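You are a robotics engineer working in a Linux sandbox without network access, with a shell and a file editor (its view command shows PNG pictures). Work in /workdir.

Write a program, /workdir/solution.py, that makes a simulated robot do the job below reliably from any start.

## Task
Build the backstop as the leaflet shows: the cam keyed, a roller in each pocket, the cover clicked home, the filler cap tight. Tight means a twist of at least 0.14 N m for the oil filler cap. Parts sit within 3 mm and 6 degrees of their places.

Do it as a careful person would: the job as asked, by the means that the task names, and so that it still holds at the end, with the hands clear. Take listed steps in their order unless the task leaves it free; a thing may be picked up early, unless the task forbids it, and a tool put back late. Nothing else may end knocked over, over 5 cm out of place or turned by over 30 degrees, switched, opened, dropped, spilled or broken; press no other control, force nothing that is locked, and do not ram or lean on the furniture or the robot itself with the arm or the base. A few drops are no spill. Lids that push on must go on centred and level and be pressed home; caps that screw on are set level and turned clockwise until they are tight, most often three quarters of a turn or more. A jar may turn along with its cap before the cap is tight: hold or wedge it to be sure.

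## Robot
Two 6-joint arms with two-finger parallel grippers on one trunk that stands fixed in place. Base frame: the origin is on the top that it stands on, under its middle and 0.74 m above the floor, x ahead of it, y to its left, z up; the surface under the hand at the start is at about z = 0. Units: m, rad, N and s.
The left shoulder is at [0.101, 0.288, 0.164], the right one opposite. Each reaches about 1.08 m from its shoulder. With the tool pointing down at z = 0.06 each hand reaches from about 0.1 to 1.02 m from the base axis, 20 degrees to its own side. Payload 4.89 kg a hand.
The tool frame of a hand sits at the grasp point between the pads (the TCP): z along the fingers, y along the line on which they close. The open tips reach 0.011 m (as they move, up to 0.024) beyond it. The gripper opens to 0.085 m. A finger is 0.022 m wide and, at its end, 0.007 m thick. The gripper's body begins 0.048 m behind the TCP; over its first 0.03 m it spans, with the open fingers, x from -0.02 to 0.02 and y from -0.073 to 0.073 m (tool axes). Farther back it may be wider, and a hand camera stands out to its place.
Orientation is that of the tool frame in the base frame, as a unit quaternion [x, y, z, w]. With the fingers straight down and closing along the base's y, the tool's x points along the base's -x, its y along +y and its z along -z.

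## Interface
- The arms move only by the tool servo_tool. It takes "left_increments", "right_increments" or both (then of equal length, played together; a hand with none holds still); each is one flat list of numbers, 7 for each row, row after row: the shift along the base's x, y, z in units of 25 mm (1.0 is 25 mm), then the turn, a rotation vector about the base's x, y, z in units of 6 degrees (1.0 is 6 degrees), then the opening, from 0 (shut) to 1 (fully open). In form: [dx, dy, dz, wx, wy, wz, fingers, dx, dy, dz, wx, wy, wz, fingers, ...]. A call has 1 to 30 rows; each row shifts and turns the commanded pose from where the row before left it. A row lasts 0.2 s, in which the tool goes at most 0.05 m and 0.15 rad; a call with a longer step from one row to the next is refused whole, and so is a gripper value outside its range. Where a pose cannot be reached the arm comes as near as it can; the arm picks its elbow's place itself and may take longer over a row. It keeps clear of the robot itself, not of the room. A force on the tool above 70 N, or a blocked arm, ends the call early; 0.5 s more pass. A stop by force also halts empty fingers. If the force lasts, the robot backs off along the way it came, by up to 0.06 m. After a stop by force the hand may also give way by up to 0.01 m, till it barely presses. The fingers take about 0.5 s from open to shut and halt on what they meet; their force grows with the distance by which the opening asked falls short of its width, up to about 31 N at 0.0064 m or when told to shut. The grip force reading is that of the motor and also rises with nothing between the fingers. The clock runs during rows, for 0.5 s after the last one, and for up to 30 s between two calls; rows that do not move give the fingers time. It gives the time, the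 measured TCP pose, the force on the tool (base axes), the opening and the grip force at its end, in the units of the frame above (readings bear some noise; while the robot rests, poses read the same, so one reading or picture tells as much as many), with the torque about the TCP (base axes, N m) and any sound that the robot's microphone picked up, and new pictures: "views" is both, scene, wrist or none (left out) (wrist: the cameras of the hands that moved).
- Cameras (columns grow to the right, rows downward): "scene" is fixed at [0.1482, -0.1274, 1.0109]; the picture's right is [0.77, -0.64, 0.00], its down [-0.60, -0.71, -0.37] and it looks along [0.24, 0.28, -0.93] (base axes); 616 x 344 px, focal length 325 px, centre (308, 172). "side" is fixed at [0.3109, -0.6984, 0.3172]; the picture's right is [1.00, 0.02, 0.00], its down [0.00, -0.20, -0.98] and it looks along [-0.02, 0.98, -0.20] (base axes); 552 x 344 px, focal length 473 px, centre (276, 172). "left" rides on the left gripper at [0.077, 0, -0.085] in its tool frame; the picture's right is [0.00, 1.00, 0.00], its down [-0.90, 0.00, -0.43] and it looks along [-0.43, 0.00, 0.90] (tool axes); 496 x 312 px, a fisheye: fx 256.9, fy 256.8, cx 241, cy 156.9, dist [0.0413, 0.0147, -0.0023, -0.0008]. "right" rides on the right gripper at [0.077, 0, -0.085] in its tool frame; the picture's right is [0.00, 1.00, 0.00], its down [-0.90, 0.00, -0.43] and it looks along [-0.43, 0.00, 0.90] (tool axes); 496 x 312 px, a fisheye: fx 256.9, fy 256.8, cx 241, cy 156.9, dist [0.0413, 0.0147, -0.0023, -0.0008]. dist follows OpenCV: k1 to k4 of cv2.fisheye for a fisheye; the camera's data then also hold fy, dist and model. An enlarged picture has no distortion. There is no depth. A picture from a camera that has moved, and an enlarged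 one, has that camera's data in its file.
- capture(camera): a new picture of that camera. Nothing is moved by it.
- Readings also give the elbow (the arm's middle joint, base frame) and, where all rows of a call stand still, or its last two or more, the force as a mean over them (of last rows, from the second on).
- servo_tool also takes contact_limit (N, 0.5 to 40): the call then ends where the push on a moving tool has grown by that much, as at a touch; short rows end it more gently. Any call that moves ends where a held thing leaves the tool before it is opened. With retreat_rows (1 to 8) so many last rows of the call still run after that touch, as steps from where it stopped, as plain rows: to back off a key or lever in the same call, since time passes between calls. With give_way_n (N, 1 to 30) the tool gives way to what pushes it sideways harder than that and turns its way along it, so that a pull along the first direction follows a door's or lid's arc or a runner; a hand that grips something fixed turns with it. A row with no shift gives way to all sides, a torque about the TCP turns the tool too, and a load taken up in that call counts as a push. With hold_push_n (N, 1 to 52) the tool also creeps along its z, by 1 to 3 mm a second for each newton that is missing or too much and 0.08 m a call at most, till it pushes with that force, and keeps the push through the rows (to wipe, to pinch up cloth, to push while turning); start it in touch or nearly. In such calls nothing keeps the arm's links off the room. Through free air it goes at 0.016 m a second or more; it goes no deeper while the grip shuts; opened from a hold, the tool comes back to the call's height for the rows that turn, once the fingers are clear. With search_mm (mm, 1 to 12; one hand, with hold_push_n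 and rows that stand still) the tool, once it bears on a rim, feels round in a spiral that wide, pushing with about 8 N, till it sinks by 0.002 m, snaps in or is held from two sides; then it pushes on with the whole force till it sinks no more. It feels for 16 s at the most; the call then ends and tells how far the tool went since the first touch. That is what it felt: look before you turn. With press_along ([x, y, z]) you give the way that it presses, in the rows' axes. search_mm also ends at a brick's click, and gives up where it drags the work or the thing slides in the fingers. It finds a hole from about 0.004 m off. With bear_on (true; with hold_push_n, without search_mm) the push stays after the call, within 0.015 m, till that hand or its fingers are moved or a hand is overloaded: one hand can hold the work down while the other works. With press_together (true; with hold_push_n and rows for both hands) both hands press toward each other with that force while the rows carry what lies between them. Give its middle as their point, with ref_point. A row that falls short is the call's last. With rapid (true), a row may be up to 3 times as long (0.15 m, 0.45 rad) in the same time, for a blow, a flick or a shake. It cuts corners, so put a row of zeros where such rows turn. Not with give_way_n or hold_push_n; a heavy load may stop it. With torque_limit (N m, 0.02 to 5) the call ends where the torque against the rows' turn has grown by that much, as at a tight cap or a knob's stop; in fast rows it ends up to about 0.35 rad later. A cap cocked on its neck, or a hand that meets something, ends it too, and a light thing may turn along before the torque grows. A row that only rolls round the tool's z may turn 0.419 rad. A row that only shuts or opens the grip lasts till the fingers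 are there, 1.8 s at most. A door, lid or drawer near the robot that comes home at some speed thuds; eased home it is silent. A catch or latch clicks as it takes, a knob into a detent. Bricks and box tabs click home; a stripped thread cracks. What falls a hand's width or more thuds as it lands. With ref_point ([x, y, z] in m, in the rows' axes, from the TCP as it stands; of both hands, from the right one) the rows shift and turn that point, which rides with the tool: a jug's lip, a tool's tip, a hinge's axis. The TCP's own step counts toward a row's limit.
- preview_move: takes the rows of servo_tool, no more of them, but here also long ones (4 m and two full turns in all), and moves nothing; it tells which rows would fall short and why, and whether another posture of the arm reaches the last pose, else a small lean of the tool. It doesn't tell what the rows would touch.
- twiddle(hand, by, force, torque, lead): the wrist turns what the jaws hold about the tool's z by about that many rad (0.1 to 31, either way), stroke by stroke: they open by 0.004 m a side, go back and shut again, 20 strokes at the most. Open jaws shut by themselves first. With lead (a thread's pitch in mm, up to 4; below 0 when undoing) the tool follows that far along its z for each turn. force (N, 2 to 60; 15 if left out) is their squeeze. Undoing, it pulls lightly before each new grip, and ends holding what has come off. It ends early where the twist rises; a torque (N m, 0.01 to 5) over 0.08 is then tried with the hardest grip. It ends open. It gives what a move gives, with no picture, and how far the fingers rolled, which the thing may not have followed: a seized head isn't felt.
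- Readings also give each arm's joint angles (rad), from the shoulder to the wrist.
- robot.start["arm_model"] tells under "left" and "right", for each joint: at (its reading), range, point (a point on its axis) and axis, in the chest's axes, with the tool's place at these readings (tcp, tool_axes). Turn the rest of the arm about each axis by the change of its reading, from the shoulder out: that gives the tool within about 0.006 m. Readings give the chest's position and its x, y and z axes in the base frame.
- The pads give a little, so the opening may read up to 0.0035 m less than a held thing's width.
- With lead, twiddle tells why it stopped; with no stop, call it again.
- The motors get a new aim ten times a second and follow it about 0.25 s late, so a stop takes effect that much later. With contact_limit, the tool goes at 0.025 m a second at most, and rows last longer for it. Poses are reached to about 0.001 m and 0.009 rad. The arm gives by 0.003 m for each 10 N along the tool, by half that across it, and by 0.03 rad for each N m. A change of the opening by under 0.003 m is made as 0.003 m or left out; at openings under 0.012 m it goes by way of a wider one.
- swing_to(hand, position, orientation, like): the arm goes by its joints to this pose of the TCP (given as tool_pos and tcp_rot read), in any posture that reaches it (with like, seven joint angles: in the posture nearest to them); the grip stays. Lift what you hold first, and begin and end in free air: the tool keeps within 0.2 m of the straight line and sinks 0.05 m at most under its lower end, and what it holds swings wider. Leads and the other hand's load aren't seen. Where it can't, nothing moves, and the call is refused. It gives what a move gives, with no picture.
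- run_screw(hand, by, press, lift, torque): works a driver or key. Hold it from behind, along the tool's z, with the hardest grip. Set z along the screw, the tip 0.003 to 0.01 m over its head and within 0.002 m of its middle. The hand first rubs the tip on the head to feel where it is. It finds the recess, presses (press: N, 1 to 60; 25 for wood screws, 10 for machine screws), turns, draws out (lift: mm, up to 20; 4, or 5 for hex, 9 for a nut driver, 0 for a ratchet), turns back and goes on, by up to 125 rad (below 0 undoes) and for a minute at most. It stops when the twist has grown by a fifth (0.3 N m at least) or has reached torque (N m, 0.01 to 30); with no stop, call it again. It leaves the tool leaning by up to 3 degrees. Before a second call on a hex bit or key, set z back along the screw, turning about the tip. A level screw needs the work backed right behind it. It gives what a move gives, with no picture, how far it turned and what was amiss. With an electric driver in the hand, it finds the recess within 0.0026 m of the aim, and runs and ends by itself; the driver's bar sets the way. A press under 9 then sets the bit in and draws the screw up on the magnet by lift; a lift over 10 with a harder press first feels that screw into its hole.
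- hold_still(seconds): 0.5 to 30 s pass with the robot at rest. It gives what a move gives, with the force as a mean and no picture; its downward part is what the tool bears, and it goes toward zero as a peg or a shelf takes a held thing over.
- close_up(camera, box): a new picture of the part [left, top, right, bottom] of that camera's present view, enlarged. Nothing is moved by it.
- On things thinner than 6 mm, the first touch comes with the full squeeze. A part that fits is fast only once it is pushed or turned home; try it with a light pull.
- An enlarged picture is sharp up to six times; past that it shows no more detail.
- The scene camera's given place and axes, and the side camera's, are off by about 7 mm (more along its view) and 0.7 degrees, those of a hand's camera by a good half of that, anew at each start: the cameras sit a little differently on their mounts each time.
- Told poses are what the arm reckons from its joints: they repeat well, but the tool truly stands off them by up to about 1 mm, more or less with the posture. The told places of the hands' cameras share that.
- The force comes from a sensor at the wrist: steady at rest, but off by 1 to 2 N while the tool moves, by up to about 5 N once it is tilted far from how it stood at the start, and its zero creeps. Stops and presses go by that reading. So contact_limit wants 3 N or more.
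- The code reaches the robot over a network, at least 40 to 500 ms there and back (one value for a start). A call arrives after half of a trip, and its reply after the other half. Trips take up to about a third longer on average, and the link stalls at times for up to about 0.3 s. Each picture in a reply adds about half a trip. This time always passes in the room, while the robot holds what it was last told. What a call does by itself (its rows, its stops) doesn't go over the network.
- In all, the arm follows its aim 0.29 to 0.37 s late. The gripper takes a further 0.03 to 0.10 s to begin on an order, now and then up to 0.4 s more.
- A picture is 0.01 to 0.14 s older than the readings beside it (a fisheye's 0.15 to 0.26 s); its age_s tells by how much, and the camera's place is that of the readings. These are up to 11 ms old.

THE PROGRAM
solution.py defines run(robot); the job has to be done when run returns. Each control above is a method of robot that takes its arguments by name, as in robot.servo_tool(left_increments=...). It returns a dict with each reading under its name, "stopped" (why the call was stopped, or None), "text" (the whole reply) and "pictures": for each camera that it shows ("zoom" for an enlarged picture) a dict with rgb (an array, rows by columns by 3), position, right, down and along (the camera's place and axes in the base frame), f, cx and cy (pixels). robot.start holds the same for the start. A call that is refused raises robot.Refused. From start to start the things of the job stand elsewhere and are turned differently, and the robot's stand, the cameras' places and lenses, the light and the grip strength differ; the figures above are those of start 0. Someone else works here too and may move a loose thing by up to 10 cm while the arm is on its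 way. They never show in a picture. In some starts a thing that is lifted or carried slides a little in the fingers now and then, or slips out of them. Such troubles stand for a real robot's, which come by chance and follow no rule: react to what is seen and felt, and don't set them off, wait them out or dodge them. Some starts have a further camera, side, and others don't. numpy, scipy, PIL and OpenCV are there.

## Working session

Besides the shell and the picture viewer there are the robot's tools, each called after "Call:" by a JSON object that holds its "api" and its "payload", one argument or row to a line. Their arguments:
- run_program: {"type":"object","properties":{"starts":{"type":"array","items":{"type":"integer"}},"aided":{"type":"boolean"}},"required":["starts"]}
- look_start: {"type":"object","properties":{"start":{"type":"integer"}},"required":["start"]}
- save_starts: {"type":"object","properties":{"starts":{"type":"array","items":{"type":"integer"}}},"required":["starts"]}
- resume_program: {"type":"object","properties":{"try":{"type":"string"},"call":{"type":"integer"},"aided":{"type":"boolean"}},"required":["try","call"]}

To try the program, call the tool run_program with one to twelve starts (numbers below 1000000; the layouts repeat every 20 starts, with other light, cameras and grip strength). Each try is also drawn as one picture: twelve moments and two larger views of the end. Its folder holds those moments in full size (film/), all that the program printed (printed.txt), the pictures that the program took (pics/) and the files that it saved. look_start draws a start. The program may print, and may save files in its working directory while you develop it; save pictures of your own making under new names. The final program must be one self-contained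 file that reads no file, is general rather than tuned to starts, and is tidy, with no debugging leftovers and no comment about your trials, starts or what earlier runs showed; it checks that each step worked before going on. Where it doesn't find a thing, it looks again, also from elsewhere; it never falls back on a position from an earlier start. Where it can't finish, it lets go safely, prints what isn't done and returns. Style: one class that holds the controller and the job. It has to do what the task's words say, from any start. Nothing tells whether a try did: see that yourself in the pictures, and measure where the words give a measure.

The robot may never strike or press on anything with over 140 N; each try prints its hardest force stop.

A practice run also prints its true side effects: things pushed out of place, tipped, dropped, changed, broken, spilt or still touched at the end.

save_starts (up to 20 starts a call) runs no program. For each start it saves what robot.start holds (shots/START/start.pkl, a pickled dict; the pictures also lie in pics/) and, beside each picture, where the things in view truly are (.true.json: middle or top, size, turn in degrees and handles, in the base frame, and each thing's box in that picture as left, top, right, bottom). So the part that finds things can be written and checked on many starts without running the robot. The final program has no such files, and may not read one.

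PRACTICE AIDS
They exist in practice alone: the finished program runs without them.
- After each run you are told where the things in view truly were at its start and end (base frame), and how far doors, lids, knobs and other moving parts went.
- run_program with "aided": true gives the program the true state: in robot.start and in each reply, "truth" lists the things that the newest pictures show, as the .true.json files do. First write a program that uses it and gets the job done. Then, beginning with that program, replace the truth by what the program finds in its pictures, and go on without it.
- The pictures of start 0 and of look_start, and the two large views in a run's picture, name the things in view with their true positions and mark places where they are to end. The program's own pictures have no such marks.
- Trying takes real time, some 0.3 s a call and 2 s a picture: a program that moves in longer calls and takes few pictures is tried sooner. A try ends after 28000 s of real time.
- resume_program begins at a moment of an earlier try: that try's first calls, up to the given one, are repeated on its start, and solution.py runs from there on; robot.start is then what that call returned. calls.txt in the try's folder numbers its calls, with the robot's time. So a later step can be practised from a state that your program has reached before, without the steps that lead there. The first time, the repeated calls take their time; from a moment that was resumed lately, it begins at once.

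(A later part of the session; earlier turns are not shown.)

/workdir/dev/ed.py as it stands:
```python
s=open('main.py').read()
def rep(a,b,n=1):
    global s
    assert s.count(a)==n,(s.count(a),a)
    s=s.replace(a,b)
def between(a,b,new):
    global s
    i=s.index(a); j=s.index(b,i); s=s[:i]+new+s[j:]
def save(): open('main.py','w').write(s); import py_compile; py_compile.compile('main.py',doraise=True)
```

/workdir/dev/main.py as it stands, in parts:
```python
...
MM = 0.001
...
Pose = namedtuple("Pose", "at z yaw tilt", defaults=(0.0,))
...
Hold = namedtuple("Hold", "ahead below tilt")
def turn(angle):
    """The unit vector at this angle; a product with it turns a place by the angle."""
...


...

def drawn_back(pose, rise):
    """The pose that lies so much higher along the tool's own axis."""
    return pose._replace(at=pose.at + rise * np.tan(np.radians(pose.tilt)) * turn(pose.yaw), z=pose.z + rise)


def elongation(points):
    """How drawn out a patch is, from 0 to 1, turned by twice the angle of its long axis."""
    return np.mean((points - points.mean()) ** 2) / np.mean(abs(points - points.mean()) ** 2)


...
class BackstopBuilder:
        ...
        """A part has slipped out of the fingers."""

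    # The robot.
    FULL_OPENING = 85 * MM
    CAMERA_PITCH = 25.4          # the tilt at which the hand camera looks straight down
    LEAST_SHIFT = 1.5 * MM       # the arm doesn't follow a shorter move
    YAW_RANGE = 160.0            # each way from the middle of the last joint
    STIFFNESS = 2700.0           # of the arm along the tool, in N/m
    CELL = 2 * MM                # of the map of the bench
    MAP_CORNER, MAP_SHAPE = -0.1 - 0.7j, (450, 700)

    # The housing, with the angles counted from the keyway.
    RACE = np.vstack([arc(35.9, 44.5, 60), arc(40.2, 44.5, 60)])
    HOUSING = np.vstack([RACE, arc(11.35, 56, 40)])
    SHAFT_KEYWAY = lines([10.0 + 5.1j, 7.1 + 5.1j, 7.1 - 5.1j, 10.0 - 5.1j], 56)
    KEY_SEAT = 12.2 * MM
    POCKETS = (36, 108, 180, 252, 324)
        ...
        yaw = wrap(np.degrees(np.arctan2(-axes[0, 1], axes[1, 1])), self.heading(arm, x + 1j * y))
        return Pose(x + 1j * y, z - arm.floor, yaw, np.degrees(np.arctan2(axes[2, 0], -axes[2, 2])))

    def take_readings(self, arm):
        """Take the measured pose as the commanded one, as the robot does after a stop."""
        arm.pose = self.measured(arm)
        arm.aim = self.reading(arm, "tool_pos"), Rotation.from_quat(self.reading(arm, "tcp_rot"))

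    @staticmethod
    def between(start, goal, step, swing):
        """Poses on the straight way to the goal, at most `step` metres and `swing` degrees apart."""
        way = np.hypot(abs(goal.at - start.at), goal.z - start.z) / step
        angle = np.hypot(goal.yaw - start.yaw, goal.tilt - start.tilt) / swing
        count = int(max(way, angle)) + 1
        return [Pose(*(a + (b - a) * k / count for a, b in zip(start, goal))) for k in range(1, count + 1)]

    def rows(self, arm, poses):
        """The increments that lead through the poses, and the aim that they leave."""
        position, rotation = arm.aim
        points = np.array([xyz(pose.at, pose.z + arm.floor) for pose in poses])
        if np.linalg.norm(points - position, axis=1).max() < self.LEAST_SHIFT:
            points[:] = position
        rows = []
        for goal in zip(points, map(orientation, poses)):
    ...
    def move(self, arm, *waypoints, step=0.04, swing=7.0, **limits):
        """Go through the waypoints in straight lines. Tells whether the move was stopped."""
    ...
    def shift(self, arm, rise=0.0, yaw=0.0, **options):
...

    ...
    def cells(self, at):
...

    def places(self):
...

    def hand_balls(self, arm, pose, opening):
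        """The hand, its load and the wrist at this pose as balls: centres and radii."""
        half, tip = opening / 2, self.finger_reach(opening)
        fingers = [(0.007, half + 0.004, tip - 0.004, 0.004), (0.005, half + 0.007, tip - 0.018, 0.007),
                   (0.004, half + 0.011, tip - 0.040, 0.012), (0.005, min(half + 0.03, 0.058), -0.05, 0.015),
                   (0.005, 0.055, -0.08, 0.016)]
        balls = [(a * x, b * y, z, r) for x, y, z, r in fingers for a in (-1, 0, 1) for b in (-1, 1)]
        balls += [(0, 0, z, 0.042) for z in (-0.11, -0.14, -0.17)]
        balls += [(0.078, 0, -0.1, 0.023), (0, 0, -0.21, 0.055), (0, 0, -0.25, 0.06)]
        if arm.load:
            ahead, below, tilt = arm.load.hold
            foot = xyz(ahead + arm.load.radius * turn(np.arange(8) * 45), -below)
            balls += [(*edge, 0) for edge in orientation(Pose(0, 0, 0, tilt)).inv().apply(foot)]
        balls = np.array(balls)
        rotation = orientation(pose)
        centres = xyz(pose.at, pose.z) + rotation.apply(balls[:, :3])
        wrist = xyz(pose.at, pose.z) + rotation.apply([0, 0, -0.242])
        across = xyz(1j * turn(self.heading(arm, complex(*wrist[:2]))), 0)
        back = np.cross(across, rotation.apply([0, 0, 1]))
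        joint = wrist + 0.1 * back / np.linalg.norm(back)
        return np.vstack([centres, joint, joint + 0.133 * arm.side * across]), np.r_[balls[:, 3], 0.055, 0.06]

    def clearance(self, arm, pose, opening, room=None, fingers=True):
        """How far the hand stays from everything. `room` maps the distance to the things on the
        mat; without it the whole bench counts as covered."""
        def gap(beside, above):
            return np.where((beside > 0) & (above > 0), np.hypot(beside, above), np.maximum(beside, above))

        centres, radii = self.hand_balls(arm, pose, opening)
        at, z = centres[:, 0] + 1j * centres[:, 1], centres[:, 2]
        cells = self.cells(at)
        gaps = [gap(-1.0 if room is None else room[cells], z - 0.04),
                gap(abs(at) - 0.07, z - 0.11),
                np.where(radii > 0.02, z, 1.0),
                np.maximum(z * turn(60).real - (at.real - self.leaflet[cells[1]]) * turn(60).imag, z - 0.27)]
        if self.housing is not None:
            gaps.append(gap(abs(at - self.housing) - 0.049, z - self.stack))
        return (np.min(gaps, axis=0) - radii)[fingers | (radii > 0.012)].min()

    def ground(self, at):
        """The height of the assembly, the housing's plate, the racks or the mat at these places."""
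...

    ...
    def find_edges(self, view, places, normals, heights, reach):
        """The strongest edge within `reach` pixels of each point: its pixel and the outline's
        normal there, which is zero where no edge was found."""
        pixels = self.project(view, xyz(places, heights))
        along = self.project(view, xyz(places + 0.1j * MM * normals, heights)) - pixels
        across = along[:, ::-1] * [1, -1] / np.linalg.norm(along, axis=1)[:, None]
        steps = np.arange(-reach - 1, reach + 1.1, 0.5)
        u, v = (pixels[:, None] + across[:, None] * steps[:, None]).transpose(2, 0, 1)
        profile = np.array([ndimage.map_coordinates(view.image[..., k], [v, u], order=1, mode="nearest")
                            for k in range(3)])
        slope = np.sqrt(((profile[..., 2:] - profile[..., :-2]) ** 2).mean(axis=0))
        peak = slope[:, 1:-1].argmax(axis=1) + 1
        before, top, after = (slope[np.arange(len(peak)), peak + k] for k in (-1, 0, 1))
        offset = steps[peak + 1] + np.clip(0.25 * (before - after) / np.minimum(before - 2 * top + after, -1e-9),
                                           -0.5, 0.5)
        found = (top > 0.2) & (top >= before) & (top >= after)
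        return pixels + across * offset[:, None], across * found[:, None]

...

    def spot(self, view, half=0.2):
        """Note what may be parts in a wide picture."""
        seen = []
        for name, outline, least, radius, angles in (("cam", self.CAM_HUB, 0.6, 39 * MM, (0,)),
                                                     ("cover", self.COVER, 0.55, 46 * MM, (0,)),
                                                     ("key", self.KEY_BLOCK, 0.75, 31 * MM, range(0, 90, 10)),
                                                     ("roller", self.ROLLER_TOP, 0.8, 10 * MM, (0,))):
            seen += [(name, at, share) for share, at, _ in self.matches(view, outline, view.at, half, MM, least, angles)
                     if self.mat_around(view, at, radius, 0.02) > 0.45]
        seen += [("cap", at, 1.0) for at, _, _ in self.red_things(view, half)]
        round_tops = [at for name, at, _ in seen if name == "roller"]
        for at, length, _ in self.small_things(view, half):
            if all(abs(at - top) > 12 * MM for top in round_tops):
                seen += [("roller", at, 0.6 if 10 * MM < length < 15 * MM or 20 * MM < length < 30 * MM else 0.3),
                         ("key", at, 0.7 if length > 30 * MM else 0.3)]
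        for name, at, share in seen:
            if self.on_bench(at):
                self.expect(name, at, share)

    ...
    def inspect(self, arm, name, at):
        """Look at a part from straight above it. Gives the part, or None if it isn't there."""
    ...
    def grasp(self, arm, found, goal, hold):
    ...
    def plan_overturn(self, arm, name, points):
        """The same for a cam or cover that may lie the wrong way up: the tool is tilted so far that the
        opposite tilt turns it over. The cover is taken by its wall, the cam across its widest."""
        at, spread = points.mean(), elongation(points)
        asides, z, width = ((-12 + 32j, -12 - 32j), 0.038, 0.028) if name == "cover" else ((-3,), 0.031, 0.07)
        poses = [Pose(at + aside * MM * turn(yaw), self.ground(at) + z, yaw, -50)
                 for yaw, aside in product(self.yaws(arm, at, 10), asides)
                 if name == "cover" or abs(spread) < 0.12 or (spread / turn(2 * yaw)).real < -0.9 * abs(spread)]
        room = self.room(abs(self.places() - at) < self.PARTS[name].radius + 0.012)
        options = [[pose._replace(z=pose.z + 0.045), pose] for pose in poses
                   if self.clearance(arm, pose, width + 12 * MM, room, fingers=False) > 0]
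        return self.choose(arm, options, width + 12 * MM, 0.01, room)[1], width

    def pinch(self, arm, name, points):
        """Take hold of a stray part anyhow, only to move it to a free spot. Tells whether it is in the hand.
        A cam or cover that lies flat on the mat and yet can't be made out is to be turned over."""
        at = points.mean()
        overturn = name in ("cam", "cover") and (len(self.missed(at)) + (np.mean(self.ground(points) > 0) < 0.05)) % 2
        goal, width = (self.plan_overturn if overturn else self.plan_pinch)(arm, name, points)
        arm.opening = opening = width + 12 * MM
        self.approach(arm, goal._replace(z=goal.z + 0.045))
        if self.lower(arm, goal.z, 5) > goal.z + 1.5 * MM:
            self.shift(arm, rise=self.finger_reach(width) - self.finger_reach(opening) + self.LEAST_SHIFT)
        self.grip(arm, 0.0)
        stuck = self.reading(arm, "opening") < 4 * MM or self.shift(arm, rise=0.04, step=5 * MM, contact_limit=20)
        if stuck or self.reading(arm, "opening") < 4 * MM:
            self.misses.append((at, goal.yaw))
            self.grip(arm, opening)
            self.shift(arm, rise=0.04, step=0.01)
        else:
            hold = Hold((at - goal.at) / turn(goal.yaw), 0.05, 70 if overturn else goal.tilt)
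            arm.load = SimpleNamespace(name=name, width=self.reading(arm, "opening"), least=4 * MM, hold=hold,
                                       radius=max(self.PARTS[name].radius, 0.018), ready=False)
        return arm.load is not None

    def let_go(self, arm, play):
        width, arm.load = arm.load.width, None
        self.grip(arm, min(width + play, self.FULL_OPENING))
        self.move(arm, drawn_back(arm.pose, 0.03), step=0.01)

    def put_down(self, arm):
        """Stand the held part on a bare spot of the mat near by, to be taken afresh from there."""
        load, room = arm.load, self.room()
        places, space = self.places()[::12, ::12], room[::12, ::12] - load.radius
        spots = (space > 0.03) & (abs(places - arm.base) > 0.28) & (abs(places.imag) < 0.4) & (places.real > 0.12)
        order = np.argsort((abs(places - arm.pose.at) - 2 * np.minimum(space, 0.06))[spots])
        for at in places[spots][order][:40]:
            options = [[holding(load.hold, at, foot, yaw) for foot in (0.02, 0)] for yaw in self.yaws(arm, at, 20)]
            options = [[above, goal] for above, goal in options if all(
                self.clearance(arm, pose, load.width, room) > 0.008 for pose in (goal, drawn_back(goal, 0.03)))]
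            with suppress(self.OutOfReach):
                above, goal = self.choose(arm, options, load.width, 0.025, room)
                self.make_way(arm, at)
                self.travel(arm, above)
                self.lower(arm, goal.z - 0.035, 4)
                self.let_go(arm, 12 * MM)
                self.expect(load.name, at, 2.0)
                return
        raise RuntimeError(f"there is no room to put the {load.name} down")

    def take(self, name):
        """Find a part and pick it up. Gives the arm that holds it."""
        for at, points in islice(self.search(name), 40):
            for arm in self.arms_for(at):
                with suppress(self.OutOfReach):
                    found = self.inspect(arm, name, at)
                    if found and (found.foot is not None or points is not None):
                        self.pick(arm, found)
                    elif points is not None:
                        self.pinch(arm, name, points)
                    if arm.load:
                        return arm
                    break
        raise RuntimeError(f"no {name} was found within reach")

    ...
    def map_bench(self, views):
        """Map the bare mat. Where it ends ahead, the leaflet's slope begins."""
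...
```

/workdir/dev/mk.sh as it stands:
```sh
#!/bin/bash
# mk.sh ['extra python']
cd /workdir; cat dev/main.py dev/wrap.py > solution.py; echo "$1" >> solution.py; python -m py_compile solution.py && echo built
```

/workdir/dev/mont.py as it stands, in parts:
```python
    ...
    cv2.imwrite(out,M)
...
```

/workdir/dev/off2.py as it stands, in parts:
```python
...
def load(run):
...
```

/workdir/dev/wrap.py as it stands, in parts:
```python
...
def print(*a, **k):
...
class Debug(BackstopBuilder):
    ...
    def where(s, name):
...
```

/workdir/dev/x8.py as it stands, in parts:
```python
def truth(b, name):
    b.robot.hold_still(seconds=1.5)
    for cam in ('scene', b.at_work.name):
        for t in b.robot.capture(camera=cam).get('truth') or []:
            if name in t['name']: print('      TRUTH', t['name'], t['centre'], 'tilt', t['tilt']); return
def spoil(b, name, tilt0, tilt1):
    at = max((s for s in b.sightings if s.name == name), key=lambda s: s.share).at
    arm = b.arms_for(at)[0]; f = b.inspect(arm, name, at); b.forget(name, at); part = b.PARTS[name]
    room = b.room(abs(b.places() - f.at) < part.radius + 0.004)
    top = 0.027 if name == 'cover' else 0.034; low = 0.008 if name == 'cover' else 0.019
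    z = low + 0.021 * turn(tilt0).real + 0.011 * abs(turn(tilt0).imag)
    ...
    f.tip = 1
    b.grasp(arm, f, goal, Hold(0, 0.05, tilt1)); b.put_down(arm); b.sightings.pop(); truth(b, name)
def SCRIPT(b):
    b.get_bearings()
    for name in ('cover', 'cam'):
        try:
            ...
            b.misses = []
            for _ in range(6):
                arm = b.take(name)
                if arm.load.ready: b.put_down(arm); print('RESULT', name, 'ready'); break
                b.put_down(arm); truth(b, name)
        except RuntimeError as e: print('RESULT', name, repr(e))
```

```bash
cd /workdir/dev; cat > e52.py <<'E'
exec(open('ed.py').read())
between("def drawn_back(pose, rise):","def elongation","")
rep('''        balls += [(0, 0, z, 0.042) for z in (-0.11, -0.14, -0.17)]
''','''        balls += [(0.038, 0, -0.1, 0.021), (-0.038, 0, -0.1, 0.021), (0, 0, -0.125, 0.053), (0, 0, -0.165, 0.053)]
''')
rep('''        self.move(arm, drawn_back(arm.pose, 0.03), step=0.01)
''','''        if overturned:
            self.move(arm, self.shedding(arm.pose), step=5 * MM, swing=4.0, contact_limit=15)
        self.shift(arm, rise=0.03, step=0.01)
''')
rep('''    def let_go(self, arm, play):
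        width, arm.load = arm.load.width, None
''','''    @staticmethod
    def shedding(pose):
        """Where to draw back to, so that a part that was turned over slides off the fingers."""
        return Pose(pose.at + 0.085 * turn(pose.yaw), 0.032, pose.yaw, 20.0)

    def let_go(self, arm, play):
        width, overturned, arm.load = arm.load.width, arm.load.hold.tilt == self.OVERTURN[1], None
''')
rep('''                self.clearance(arm, pose, load.width, room) > 0.008 for pose in (goal, drawn_back(goal, 0.03)))]
''','''                self.clearance(arm, pose, load.width, room) > 0.008 for pose in (
                    goal._replace(z=goal.z - 0.015), *[self.shedding(goal)] * (goal.tilt == self.OVERTURN[1])))]
''')
rep("self.ground(at) + z, yaw, -50)","self.ground(at) + z, yaw, self.OVERTURN[0])")
rep("0.05, 70 if overturn else goal.tilt)","0.05, self.OVERTURN[1] if overturn else goal.tilt)")
rep('''    CELL = 2 * MM ''','''    OVERTURN = -50.0, 70.0       # the tilts between which a part is turned over
    CELL = 2 * MM ''')
rep('''                        self.pinch(arm, name, points)
                    if arm.load:''','''                        self.pinch(arm, name, self.whole(name, points))
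                    if arm.load:''')
rep('''    def spot(self, view, half=0.2):''','''    def whole(self, name, points):
        """All that the map shows of the thing at these places, if it lies apart; else just the places."""
        labels, _ = ndimage.label(~self.free)
        label = np.bincount(labels[self.cells(points)]).argmax()
        apart = label and np.sum(labels == label) < (2 * self.PARTS[name].radius / self.CELL) ** 2
        return self.places()[labels == label] if apart else points

    def spot(self, view, half=0.2):''')
save()
E
python e52.py; python - <<'E'
s=open('x8.py').read()
s=s.replace("for name in ('cover', 'cam'):","for name in ('cover',):").replace("range(6)","range(3)")
s=s.replace("b.grasp(arm, f, goal, Hold(0, 0.05, tilt1))","b.grasp(arm, f, goal, Hold(0, 0.05, tilt1 - 0.1))")
s=s.replace("if arm.load.ready: b.put_down(arm); print('RESULT', name, 'ready'); break\n                b.put_down(arm); truth(b, name)","b.put_down(arm)\n                if truth(b, name) == 0: print('RESULT', name, 'ready'); break")
s=s.replace("t['tilt']); return","t['tilt']); return t['tilt']")
open('x8.py','w').write(s)
E
./mk.sh "$(cat x8.py)"
```

```text
built
```

Call:
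{"api": "run_program", "payload": {
  "starts": [421,422,425],
  "aided": true
}}

```text
start 421: the program ran to its end; ended at 350 s after 171 calls; force stops 0; side effects: none; picture: runs/041_start421/film.png
truly, at the start (base frame, m): star cam middle [0.223, 0.202, 0.017], turned 146.0 degrees; black shaft key middle [0.38, 0.215, 0.022], turned -90.0 degrees; clutch roller middle [0.303, 0.25, 0.013], turned -51.0 degrees; clutch roller middle [0.202, 0.071, 0.013], turned -19.0 degrees; clutch roller middle [0.335, 0.211, 0.013], turned -87.0 degrees; clutch roller middle [0.357, -0.121, 0.013], turned -40.0 degrees; clutch roller middle [0.333, -0.03, 0.013], turned -108.0 degrees; backstop cover middle [0.354, 0.375, 0.014], turned -110.0 degrees; oil filler cap middle [0.307, -0.289, 0.012], turned 33.0 degrees; backstop leaflet middle [0.586, 0.066, 0.133], turned -90.0 degrees; wire brush middle [0.61, 0.495, 0.02], turned -110.0 degrees; masking tape middle [0.59, -0.305, 0.013], turned -90.0 degrees
truly, at the end (base frame, m): star cam middle [0.223, 0.202, 0.017], turned 146.0 degrees; black shaft key middle [0.38, 0.215, 0.022], turned -90.0 degrees; clutch roller middle [0.303, 0.25, 0.013], turned -51.0 degrees; clutch roller middle [0.202, 0.071, 0.013], turned -19.0 degrees; clutch roller middle [0.335, 0.211, 0.013], turned -87.0 degrees; clutch roller middle [0.357, -0.121, 0.013], turned -40.0 degrees; clutch roller middle [0.333, -0.03, 0.013], turned -108.0 degrees; backstop cover middle [0.351, 0.348, 0.014], turned -113.0 degrees; oil filler cap middle [0.307, -0.289, 0.012], turned 33.0 degrees; wire brush middle [0.61, 0.495, 0.02], turned -110.0 degrees; backstop leaflet middle [0.586, 0.066, 0.133], turned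 -90.0 degrees; masking tape middle [0.59, -0.305, 0.013], turned -90.0 degrees

start 422: the program ran to its end; ended at 261 s after 167 calls; force stops 0; side effects: none; picture: runs/041_start422/film.png
truly, at the start (base frame, m): star cam middle [0.33, 0.43, 0.017], turned -171.0 degrees; black shaft key middle [0.38, 0.165, 0.022], turned -90.0 degrees; clutch roller middle [0.266, 0.26, 0.013], turned -130.0 degrees; clutch roller middle [0.467, 0.112, 0.013], turned 139.0 degrees; clutch roller middle [0.401, -0.059, 0.013], turned -40.0 degrees; backstop cover middle [0.377, 0.263, 0.014], turned -64.0 degrees; oil filler cap middle [0.373, -0.174, 0.012], turned 54.0 degrees; backstop leaflet middle [0.599, 0.03, 0.133], turned -87.0 degrees; wire brush middle [0.61, 0.445, 0.02], turned -110.0 degrees; masking tape middle [0.59, -0.355, 0.013], turned -90.0 degrees
truly, at the end (base frame, m): star cam middle [0.33, 0.43, 0.017], turned -171.0 degrees; black shaft key middle [0.38, 0.165, 0.022], turned -90.0 degrees; clutch roller middle [0.266, 0.26, 0.013], turned -130.0 degrees; clutch roller middle [0.467, 0.112, 0.013], turned 139.0 degrees; clutch roller middle [0.401, -0.059, 0.013], turned -40.0 degrees; clutch roller middle [0.15, 0.014, 0.013], turned -49.0 degrees; backstop cover middle [0.45, 0.389, 0.014], turned 106.0 degrees; oil filler cap middle [0.373, -0.174, 0.012], turned 54.0 degrees; wire brush middle [0.61, 0.445, 0.02], turned -110.0 degrees; backstop leaflet middle [0.599, 0.03, 0.133], turned -87.0 degrees; masking tape middle [0.59, -0.355, 0.013], turned -90.0 degrees

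start 425: the program ran to its end; ended at 270 s after 174 calls; force stops 0; side effects: none; picture: runs/041_start425/film.png
truly, at the start (base frame, m): star cam middle [0.233, 0.162, 0.017], turned 81.0 degrees; black shaft key middle [0.43, 0.215, 0.022], turned -90.0 degrees; clutch roller middle [0.525, 0.0, 0.013], turned -102.0 degrees; clutch roller middle [0.526, 0.048, 0.013], turned 119.0 degrees; clutch roller middle [0.153, -0.218, 0.013], turned -131.0 degrees; clutch roller middle [0.347, -0.043, 0.013], turned -43.0 degrees; clutch roller middle [0.4, -0.006, 0.013], turned -7.0 degrees; backstop cover middle [0.352, 0.3, 0.014], turned 147.0 degrees; oil filler cap middle [0.226, 0.035, 0.012], turned 29.0 degrees; backstop leaflet middle [0.662, 0.135, 0.133], turned -90.0 degrees; wire brush middle [0.66, 0.495, 0.02], turned -110.0 degrees; masking tape middle [0.64, -0.305, 0.013], turned -90.0 degrees
truly, at the end (base frame, m): star cam middle [0.233, 0.162, 0.017], turned 81.0 degrees; black shaft key middle [0.43, 0.215, 0.022], turned -90.0 degrees; clutch roller middle [0.525, 0.0, 0.013], turned -102.0 degrees; clutch roller middle [0.526, 0.048, 0.013], turned 119.0 degrees; clutch roller middle [0.153, -0.218, 0.013], turned -131.0 degrees; clutch roller middle [0.347, -0.043, 0.013], turned -43.0 degrees; clutch roller middle [0.4, -0.006, 0.013], turned -7.0 degrees; backstop cover middle [0.419, -0.198, 0.014], turned 146.0 degrees; oil filler cap middle [0.226, 0.035, 0.012], turned 29.0 degrees; masking tape middle [0.64, -0.305, 0.013], turned -90.0 degrees; backstop leaflet middle [0.684, 0.152, 0.133], turned -85.0 degrees; wire brush middle [0.66, 0.495, 0.02], turned -110.0 degrees
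```

```bash
cd /workdir/runs; cat > ../dev/l2.sh <<'E'
#!/bin/bash
r=$1; shift; for s in "$@"; do echo == $s; grep -v "calib\|keyway\|preview\|checkpoint" /workdir/runs/${r}_start$s/log.txt | awk '/inspect.*None/{n++; next} {if(n) print "   (" n " empty inspects)"; n=0; print}' | cut -c1-130; done
E
chmod +x ../dev/l2.sh; ../dev/l2.sh 041 421 422 425
```

```text
== 421
[87] t=175 inspect left cover (354.0,375.0) -> ('(353.0,374.8)', 0.0, 0.0, 0.0)
[101] t=208 put_down (140.0,20.0) tcp z 36 yaw -60 tilt 70 foot -14.9
      TRUTH backstop cover [0.128, 0.032, 0.014] tilt 180
   (1 empty inspects)
[153] t=317 pinch cover True at (-211.9,-62.9) n 725 yaw -220 tilt -50 z 38 open 0.0212
[169] t=347 put_down (356.0,356.0) tcp z 32 yaw 34 tilt 20 foot -18.0
      TRUTH backstop cover [0.351, 0.348, 0.014] tilt 0
RESULT cover ready
[171] t=347 end
== 422
[87] t=132 inspect left cover (377.0,264.0) -> ('(377.6,263.1)', 0.0, 0.0, 0.0)
[100] t=158 put_down (188.0,164.0) tcp z 36 yaw -76 tilt 70 foot -14.8
      TRUTH backstop cover [0.178, 0.183, 0.014] tilt 180
   (1 empty inspects)
[153] t=238 pinch cover True at (-161.6,138.5) n 727 yaw 77 tilt -50 z 38 open 0.0217
[165] t=259 put_down (452.0,380.0) tcp z 32 yaw -106 tilt 20 foot -18.0
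      TRUTH backstop cover [0.45, 0.389, 0.014] tilt 0
RESULT cover ready
[167] t=259 end
== 425
[88] t=131 inspect left cover (352.0,300.0) -> ('(351.6,299.2)', 0.0, 0.0, 0.0)
[107] t=165 put_down (140.0,-52.0) tcp z 35 yaw -44 tilt 70 foot -15.6
      TRUTH backstop cover [0.124, -0.033, 0.026] tilt 146
   (1 empty inspects)
[162] t=249 pinch cover True at (-249.8,-128.6) n 723 yaw 189 tilt -50 z 38 open 0.0215
[172] t=268 put_down (428.0,-196.0) tcp z 32 yaw 33 tilt 20 foot -18.0
      TRUTH backstop cover [0.419, -0.198, 0.014] tilt 0
RESULT cover ready
[174] t=268 end
```

```bash
cd /workdir/dev; python - <<'E'
from off2 import *
b,V=load('041_start425')
for v in V:
    for t in v.raw['truth'] or []:
        if 'leaflet' in t['name']: print(v.n,t['centre'],t['size'],end='; ')
b.map_bench([v for v in V if v.tag=='survey'][:6])
y=b.MAP_CORNER.imag+np.arange(700)*0.002
print(); print([(round(a,2),round(c,3)) for a,c in zip(y[250:520:10],b.leaflet[250:520:10])])
a=b.arms[1]
c,r=b.hand_balls(a,Pose(0.44-0.21j,0.037,33,70),0.03); print(np.c_[c,r][-6:]*1000)
E
awk '$1>=160 && $1<=172' ../runs/041_start425/trace.txt | cut -c1-200
```

```text
17 [0.662, 0.135, 0.133] [0.42, 0.193, 0.265]; 42 [0.662, 0.135, 0.133] [0.42, 0.193, 0.265]; 45 [0.662, 0.135, 0.133] [0.42, 0.193, 0.265]; 48 [0.662, 0.135, 0.133] [0.42, 0.193, 0.265]; 51 [0.662, 0.135, 0.133] [0.42, 0.193, 0.265]; 54 [0.662, 0.135, 0.133] [0.42, 0.193, 0.265]; 57 [0.662, 0.135, 0.133] [0.42, 0.193, 0.265]; 60 [0.662, 0.135, 0.133] [0.42, 0.193, 0.265]; 65 [0.662, 0.135, 0.133] [0.42, 0.193, 0.265]; 68 [0.662, 0.135, 0.133] [0.42, 0.193, 0.265]; 71 [0.662, 0.135, 0.133] [0.42, 0.193, 0.265]; 74 [0.662, 0.135, 0.133] [0.42, 0.193, 0.265]; 77 [0.662, 0.135, 0.133] [0.42, 0.193, 0.265]; 80 [0.662, 0.135, 0.133] [0.42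, 0.193, 0.265]; 83 [0.662, 0.135, 0.133] [0.42, 0.193, 0.265]; 88 [0.662, 0.135, 0.133] [0.42, 0.193, 0.265]; 120 [0.662, 0.135, 0.133] [0.42, 0.193, 0.265]; 
[(np.float64(-0.2), np.float64(0.642)), (np.float64(-0.18), np.float64(0.642)), (np.float64(-0.16), np.float64(0.642)), (np.float64(-0.14), np.float64(0.642)), (np.float64(-0.12), np.float64(0.642)), (np.float64(-0.1), np.float64(0.642)), (np.float64(-0.08), np.float64(0.56)), (np.float64(-0.06), np.float64(0.56)), (np.float64(-0.04), np.float64(0.56)), (np.float64(-0.02), np.float64(0.56)), (np.float64(0.0), np.float64(0.56)), (np.float64(0.02), np.float64(0.56)), (np.float64(0.04), np.float64(0.56)), (np.float64(0.06), np.float64(0.56)), (np.float64(0.08), np.float64(0.56)), (np.float64(0.1), np.float64(0.56)), (np.float64(0.12), np.float64(0.56)), (np.float64(0.14), np.float64(0.56)), (np.float64(0.16), np.float64(0.56)), (np.float64(0.18), np.float64(0.56)), (np.float64(0.2), np.float64(0.56)), (np.float64(0.22), np.float64(0.56)), (np.float64(0.24), np.float64(0.56)), (np.float64(0.26), np.float64(0.56)), (np.float64(0.28), np.float64(0.56)), (np.float64(0.3), np.float64(0.56)), (np.float64(0.32), np.float64(0.56))]
[[ 570.04 -125.55   93.43   53.  ]
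 [ 496.44 -173.35  144.5    23.  ]
 [ 605.5  -102.52  108.82   55.  ]
 [ 637.02  -82.05  122.51   60.  ]
 [ 597.42  -97.43  213.38   55.  ]
 [ 640.11 -223.39  213.38   60.  ]]
160 245.1 servo r 12 {'contact_limit': 5} aim [147.15  -0.43  38.38] 188.6 -50.0 err [ 0.15  0.03 -0.18] [-0.04  0.09  0.05] F [-0.2, -0.6, 0.2] T [0.02, -0.02, -0.03] o 0.04 
161 246.2 servo r 1 {} aim [147.15  -0.43  38.38] 188.6 -50.0 err [ 0.25  0.03 -0.18] [-0.04  0.09  0.05] F [-0.2, -0.7, 1.3] T [0.03, -0.08, 0.0] o 0.0215 
162 248.6 servo r 9 {'contact_limit': 20} aim [147.15  -0.43  78.38] 188.6 -50.0 err [ 0.35 -0.47 -0.38] [ 0.13 -0.05  0.1 ] F [-0.7, -0.5, -2.3] T [0.06, 0.02, -0.03] o 0.0215 
166 255.5 servo r 30 {} aim [ 390.5  -193.56  110.38] 57.6 51.2 err [-0.5  -1.24 -0.58] [-0.11  0.12  0.12] F [-0.4, -0.6, -0.9] T [0.09, -0.12, -0.01] o 0.0215 
167 257.8 servo r 8 {} aim [ 435.57 -229.33   70.38] 33.3 70.0 err [-0.07 -1.57 -0.28] [-0.38  0.25  0.06] F [0.2, -0.7, -0.7] T [0.07, -0.15, -0.09] o 0.0215 
168 258.8 hold_ r 0 {'seconds': 0.5} aim [ 435.57 -229.33   70.38] 33.3 70.0 err [-0.17 -1.57 -0.08] [-0.27  0.19  0.01] F [-0.1, -0.6, -0.7] T [0.06, -0.16, -0.06] o 0.0215 
169 261.5 servo r 14 {'contact_limit': 4} aim [ 435.57 -229.33   15.38] 33.3 70.0 err [-1.07 -1.17 22.72] [ 0.13 -0.03  0.05] F [0.3, -0.9, -1.4] T [0.02, -0.06, -0.14] o 0.0215 STOP
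170 262.6 servo r 1 {} aim [ 435.57 -229.33   38.1 ] 33.3 70.0 err [ 0.13 -0.97  0.  ] [ 0.13 -0.03  0.05] F [0.0, -0.7, -0.3] T [0.02, -0.01, -0.09] o 0.034 
171 266.8 servo r 18 {'contact_limit': 15} aim [ 506.57 -182.6    32.38] 33.3 20.0 err [-1.17 -1.1   0.52] [-0.03  0.08  0.06] F [-1.2, -0.6, 0.2] T [0.05, -0.16, 0.02] o 0.0337 
172 268.3 servo r 4 {} aim [ 506.57 -182.6    62.38] 33.3 20.0 err [-1.17 -0.8   0.62] [-0.03  0.08  0.06] F [-0.8, -0.1, -0.5] T [-0.03, -0.08, 0.02] o 0.034 
```

```bash
cd /workdir/dev; cat > e53.py <<'E'
exec(open('ed.py').read())
rep('''        cells = self.cells(at)
        gaps = [''','''        cells = self.cells(at)
        foot = np.where(radii > 0.03, ndimage.minimum_filter1d(self.leaflet, 61)[cells[1]], self.leaflet[cells[1]])
        gaps = [''')
rep("(at.real - self.leaflet[cells[1]]) * turn(60).imag","(at.real - foot) * turn(60).imag")
save()
E
python e53.py; ./mk.sh "INJECT = dict(cam=0.8,key=0.6,roller=0.4,cover=0.8,cap=0.8); WHERE=(0.004,0.085)"
```

```text
built
```

Call:
{"api": "run_program", "payload": {
  "starts": [430,431,432,433,434,435],
  "aided": true
}}

```text
start 430: the program ran to its end; ended at 1170 s after 694 calls; force stops 0; side effects: stop roller4 is still touched; picture: runs/042_start430/film.png
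truly, at the start (base frame, m): star cam middle [0.375, -0.009, 0.017], turned 45.0 degrees; black shaft key middle [0.43, 0.215, 0.022], turned -90.0 degrees; clutch roller middle [0.226, 0.198, 0.013], turned 123.0 degrees; clutch roller middle [0.482, -0.201, 0.013], turned 50.0 degrees; clutch roller middle [0.307, 0.2, 0.013], turned -89.0 degrees; clutch roller middle [0.481, 0.052, 0.013], turned 174.0 degrees; clutch roller middle [0.272, -0.108, 0.013], turned 127.0 degrees; backstop cover middle [0.497, 0.402, 0.014], turned 127.0 degrees; oil filler cap middle [0.259, 0.137, 0.012], turned -170.0 degrees; wire brush middle [0.66, 0.495, 0.02], turned -110.0 degrees; backstop leaflet middle [0.618, 0.088, 0.133], turned -88.0 degrees; masking tape middle [0.64, -0.305, 0.013], turned -90.0 degrees
truly, at the end (base frame, m): star cam middle [0.389, 0.095, 0.035], turned -90.0 degrees; black shaft key middle [0.377, 0.095, 0.042], turned -90.0 degrees; clutch roller middle [0.367, 0.113, 0.031], turned 45.0 degrees; clutch roller middle [0.482, -0.201, 0.013], turned 50.0 degrees; clutch roller middle [0.39, 0.192, 0.006], turned 157.0 degrees; clutch roller middle [0.418, 0.095, 0.031], turned 172.0 degrees; clutch roller middle [0.26, 0.017, 0.036], turned 72.0 degrees; backstop cover middle [0.497, 0.402, 0.014], turned 127.0 degrees; oil filler cap middle [0.259, 0.137, 0.012], turned -170.0 degrees; backstop leaflet middle [0.618, 0.088, 0.133], turned -88.0 degrees
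~~~~~~~~~~~~~~~~~~~~~~
TypeError: can't multiply sequence by non-int of type 'numpy.bool'

start 431: the program ran to its end; ended at 1239 s after 695 calls; force stops 0; side effects: stop key is still touched; picture: runs/042_start431/film.png
truly, at the start (base frame, m): star cam middle [0.218, 0.168, 0.017], turned 46.0 degrees; black shaft key middle [0.38, 0.165, 0.022], turned -90.0 degrees; clutch roller middle [0.368, 0.194, 0.013], turned -27.0 degrees; clutch roller middle [0.367, -0.167, 0.013], turned -55.0 degrees; clutch roller middle [0.32, -0.204, 0.013], turned -13.0 degrees; clutch roller middle [0.426, -0.206, 0.013], turned 30.0 degrees; clutch roller middle [0.163, -0.136, 0.013], turned 17.0 degrees; backstop cover middle [0.28, 0.309, 0.014], turned 152.0 degrees; oil filler cap middle [0.455, -0.122, 0.012], turned 130.0 degrees; backstop leaflet middle [0.605, 0.036, 0.133], turned -87.0 degrees; masking tape middle [0.59, -0.355, 0.013], turned -90.0 degrees; wire brush middle [0.61, 0.445, 0.02], turned -110.0 degrees
truly, at the end (base frame, m): star cam middle [0.339, 0.045, 0.035], turned -89.0 degrees; black shaft key middle [0.262, 0.187, 0.034], turned 176.0 degrees; clutch roller middle [0.368, 0.195, 0.013], turned -27.0 degrees; clutch roller middle [0.367, -0.167, 0.013], turned -55.0 degrees; clutch roller middle [0.32, -0.204, 0.013], turned -13.0 degrees; clutch roller middle [0.426, -0.206, 0.013], turned 30.0 degrees; clutch roller middle [0.163, -0.136, 0.013], turned 17.0 degrees; backstop cover middle [0.28, 0.309, 0.014], turned 152.0 degrees; oil filler cap middle [0.455, -0.122, 0.012], turned 130.0 degrees; backstop leaflet middle [0.605, 0.036, 0.133], turned -87.0 degrees; wire brush middle [0.61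, 0.445, 0.02], turned -110.0 degrees; masking tape middle [0.59, -0.355, 0.013], turned -90.0 degrees
~~~~~~~~~~~~~~~~~~~~~~
TypeError: can't multiply sequence by non-int of type 'numpy.bool'

start 432: the program ran to its end; ended at 737 s after 480 calls; force stops 0; side effects: stop roller1 is still touched; picture: runs/042_start432/film.png
truly, at the start (base frame, m): star cam middle [0.257, 0.216, 0.017], turned -175.0 degrees; black shaft key middle [0.38, 0.165, 0.022], turned -90.0 degrees; clutch roller middle [0.185, -0.186, 0.013], turned 164.0 degrees; clutch roller middle [0.218, 0.092, 0.013], turned -68.0 degrees; clutch roller middle [0.172, 0.044, 0.013], turned -37.0 degrees; clutch roller middle [0.462, 0.07, 0.013], turned -86.0 degrees; clutch roller middle [0.197, -0.099, 0.013], turned -3.0 degrees; backstop cover middle [0.351, 0.346, 0.014], turned -50.0 degrees; oil filler cap middle [0.375, -0.2, 0.012], turned -21.0 degrees; masking tape middle [0.59, -0.355, 0.013], turned -90.0 degrees; backstop leaflet middle [0.603, 0.013, 0.133], turned -86.0 degrees; wire brush middle [0.61, 0.445, 0.02], turned -110.0 degrees
truly, at the end (base frame, m): star cam middle [0.339, 0.045, 0.035], turned -90.0 degrees; black shaft key middle [0.327, 0.045, 0.042], turned -90.0 degrees; clutch roller middle [0.348, 0.017, 0.031], turned -50.0 degrees; clutch roller middle [0.221, 0.208, 0.036], turned -172.0 degrees; clutch roller middle [0.177, 0.036, 0.006], turned -172.0 degrees; clutch roller middle [0.369, 0.044, 0.031], turned 7.0 degrees; clutch roller middle [0.316, 0.029, 0.031], turned 27.0 degrees; backstop cover middle [0.351, 0.346, 0.014], turned -50.0 degrees; oil filler cap middle [0.375, -0.2, 0.012], turned -21.0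 degrees; masking tape middle [0.59, -0.355, 0.013], turned -90.0 degrees; backstop leaflet middle [0.603, 0.013, 0.133], turned -86.0 degrees; wire brush middle [0.61, 0.445, 0.02], turned -110.0 degrees
~~~~~~~~~~~~~~~~~~~~~~
TypeError: can't multiply sequence by non-int of type 'numpy.bool'

start 433: the program ran to its end; ended at 565 s after 369 calls; force stops 0; side effects: stop key is still touched; picture: runs/042_start433/film.png
truly, at the start (base frame, m): star cam middle [0.34, 0.238, 0.017], turned 89.0 degrees; black shaft key middle [0.43, 0.215, 0.022], turned -90.0 degrees; clutch roller middle [0.136, -0.165, 0.013], turned -41.0 degrees; clutch roller middle [0.51, 0.214, 0.013], turned -138.0 degrees; clutch roller middle [0.436, -0.199, 0.013], turned 89.0 degrees; clutch roller middle [0.38, -0.224, 0.013], turned 161.0 degrees; clutch roller middle [0.221, -0.057, 0.013], turned 17.0 degrees; backstop cover middle [0.454, 0.306, 0.014], turned -102.0 degrees; oil filler cap middle [0.484, -0.101, 0.012], turned 99.0 degrees; backstop leaflet middle [0.649, 0.036, 0.133], turned -87.0 degrees; masking tape middle [0.64, -0.305, 0.013], turned -90.0 degrees; wire brush middle [0.66, 0.495, 0.02], turned -110.0 degrees
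truly, at the end (base frame, m): star cam middle [0.389, 0.095, 0.035], turned -89.0 degrees; black shaft key middle [0.381, 0.226, 0.034], turned -101.0 degrees; clutch roller middle [0.136, -0.165, 0.013], turned -41.0 degrees; clutch roller middle [0.51, 0.214, 0.013], turned -138.0 degrees; clutch roller middle [0.436, -0.199, 0.013], turned 89.0 degrees; clutch roller middle [0.38, -0.224, 0.013], turned 161.0 degrees; clutch roller middle [0.221, -0.057, 0.013], turned 17.0 degrees; backstop cover middle [0.454, 0.306, 0.014], turned -102.0 degrees; oil filler cap middle [0.484, -0.101, 0.012], turned 99.0 degrees; backstop leaflet middle [0.649, 0.036, 0.133], turned -87.0 degrees; wire brush middle [0.66, 0.495, 0.02], turned -110.0 degrees
~~~~~~~~~~~~~~~~~~~~~~
TypeError: can't multiply sequence by non-int of type 'numpy.bool'

start 434: the program ran to its end; ended at 1668 s after 1051 calls; force stops 1, the hardest at 70 N; side effects: none; picture: runs/042_start434/film.png
truly, at the start (base frame, m): star cam middle [0.228, -0.012, 0.017], turned 92.0 degrees; black shaft key middle [0.43, 0.215, 0.022], turned -90.0 degrees; clutch roller middle [0.277, -0.24, 0.013], turned -113.0 degrees; clutch roller middle [0.477, -0.146, 0.013], turned 18.0 degrees; clutch roller middle [0.232, -0.222, 0.013], turned -69.0 degrees; clutch roller middle [0.497, 0.015, 0.013], turned -57.0 degrees; clutch roller middle [0.492, 0.095, 0.013], turned -144.0 degrees; backstop cover middle [0.454, 0.339, 0.014], turned -152.0 degrees; oil filler cap middle [0.41, -0.211, 0.012], turned 46.0 degrees; backstop leaflet middle [0.659, 0.062, 0.133], turned -91.0 degrees; masking tape middle [0.64, -0.305, 0.013], turned -90.0 degrees
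truly, at the end (base frame, m): star cam middle [0.389, 0.095, 0.035], turned -88.0 degrees; black shaft key middle [0.377, 0.095, 0.042], turned -87.0 degrees; clutch roller middle [0.399, 0.122, 0.031], turned 16.0 degrees; clutch roller middle [0.367, 0.079, 0.031], turned 73.0 degrees; clutch roller middle [0.367, 0.112, 0.031], turned -55.0 degrees; clutch roller middle [0.399, 0.068, 0.031], turned -42.0 degrees; clutch roller middle [0.419, 0.094, 0.031], turned -55.0 degrees; backstop cover middle [0.39, 0.095, 0.058], turned 126.0 degrees; oil filler cap middle [0.39, 0.095, 0.075], turned -105.0 degrees; wire brush middle [0.66, 0.495, 0.02], turned -110.0 degrees

start 435: the program ran to its end; ended at 463 s after 276 calls; force stops 0; side effects: stop roller1 on the floor; stop roller2 is still touched; picture: runs/042_start435/film.png
truly, at the start (base frame, m): star cam middle [0.166, 0.188, 0.017], turned 174.0 degrees; black shaft key middle [0.38, 0.115, 0.022], turned -90.0 degrees; clutch roller middle [0.209, -0.019, 0.013], turned -167.0 degrees; clutch roller middle [0.217, 0.119, 0.013], turned 172.0 degrees; clutch roller middle [0.211, 0.084, 0.013], turned 154.0 degrees; clutch roller middle [0.234, -0.087, 0.013], turned -24.0 degrees; clutch roller middle [0.41, -0.118, 0.013], turned -2.0 degrees; backstop cover middle [0.344, 0.204, 0.014], turned -60.0 degrees; oil filler cap middle [0.158, -0.194, 0.012], turned -40.0 degrees; masking tape middle [0.59, -0.405, 0.013], turned -90.0 degrees; backstop leaflet middle [0.571, 0.022, 0.133], turned -82.0 degrees; wire brush middle [0.61, 0.395, 0.02], turned -110.0 degrees
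truly, at the end (base frame, m): star cam middle [0.34, -0.005, 0.035], turned -90.0 degrees; black shaft key middle [0.328, -0.005, 0.042], turned -89.0 degrees; clutch roller middle [0.209, -0.019, 0.013], turned -167.0 degrees; clutch roller middle [-0.687, -0.293, -0.734], turned 147.0 degrees; clutch roller middle [0.199, 0.08, 0.036], turned 110.0 degrees; clutch roller middle [0.234, -0.087, 0.013], turned -24.0 degrees; clutch roller middle [0.41, -0.118, 0.013], turned -2.0 degrees; backstop cover middle [0.344, 0.204, 0.014], turned -60.0 degrees; oil filler cap middle [0.158, -0.194, 0.012], turned -40.0 degrees; backstop leaflet middle [0.571, 0.022, 0.133], turned -82.0 degrees
~~~~~~~~~~~~~~~~~~~~~~
TypeError: can't multiply sequence by non-int of type 'numpy.bool'
```

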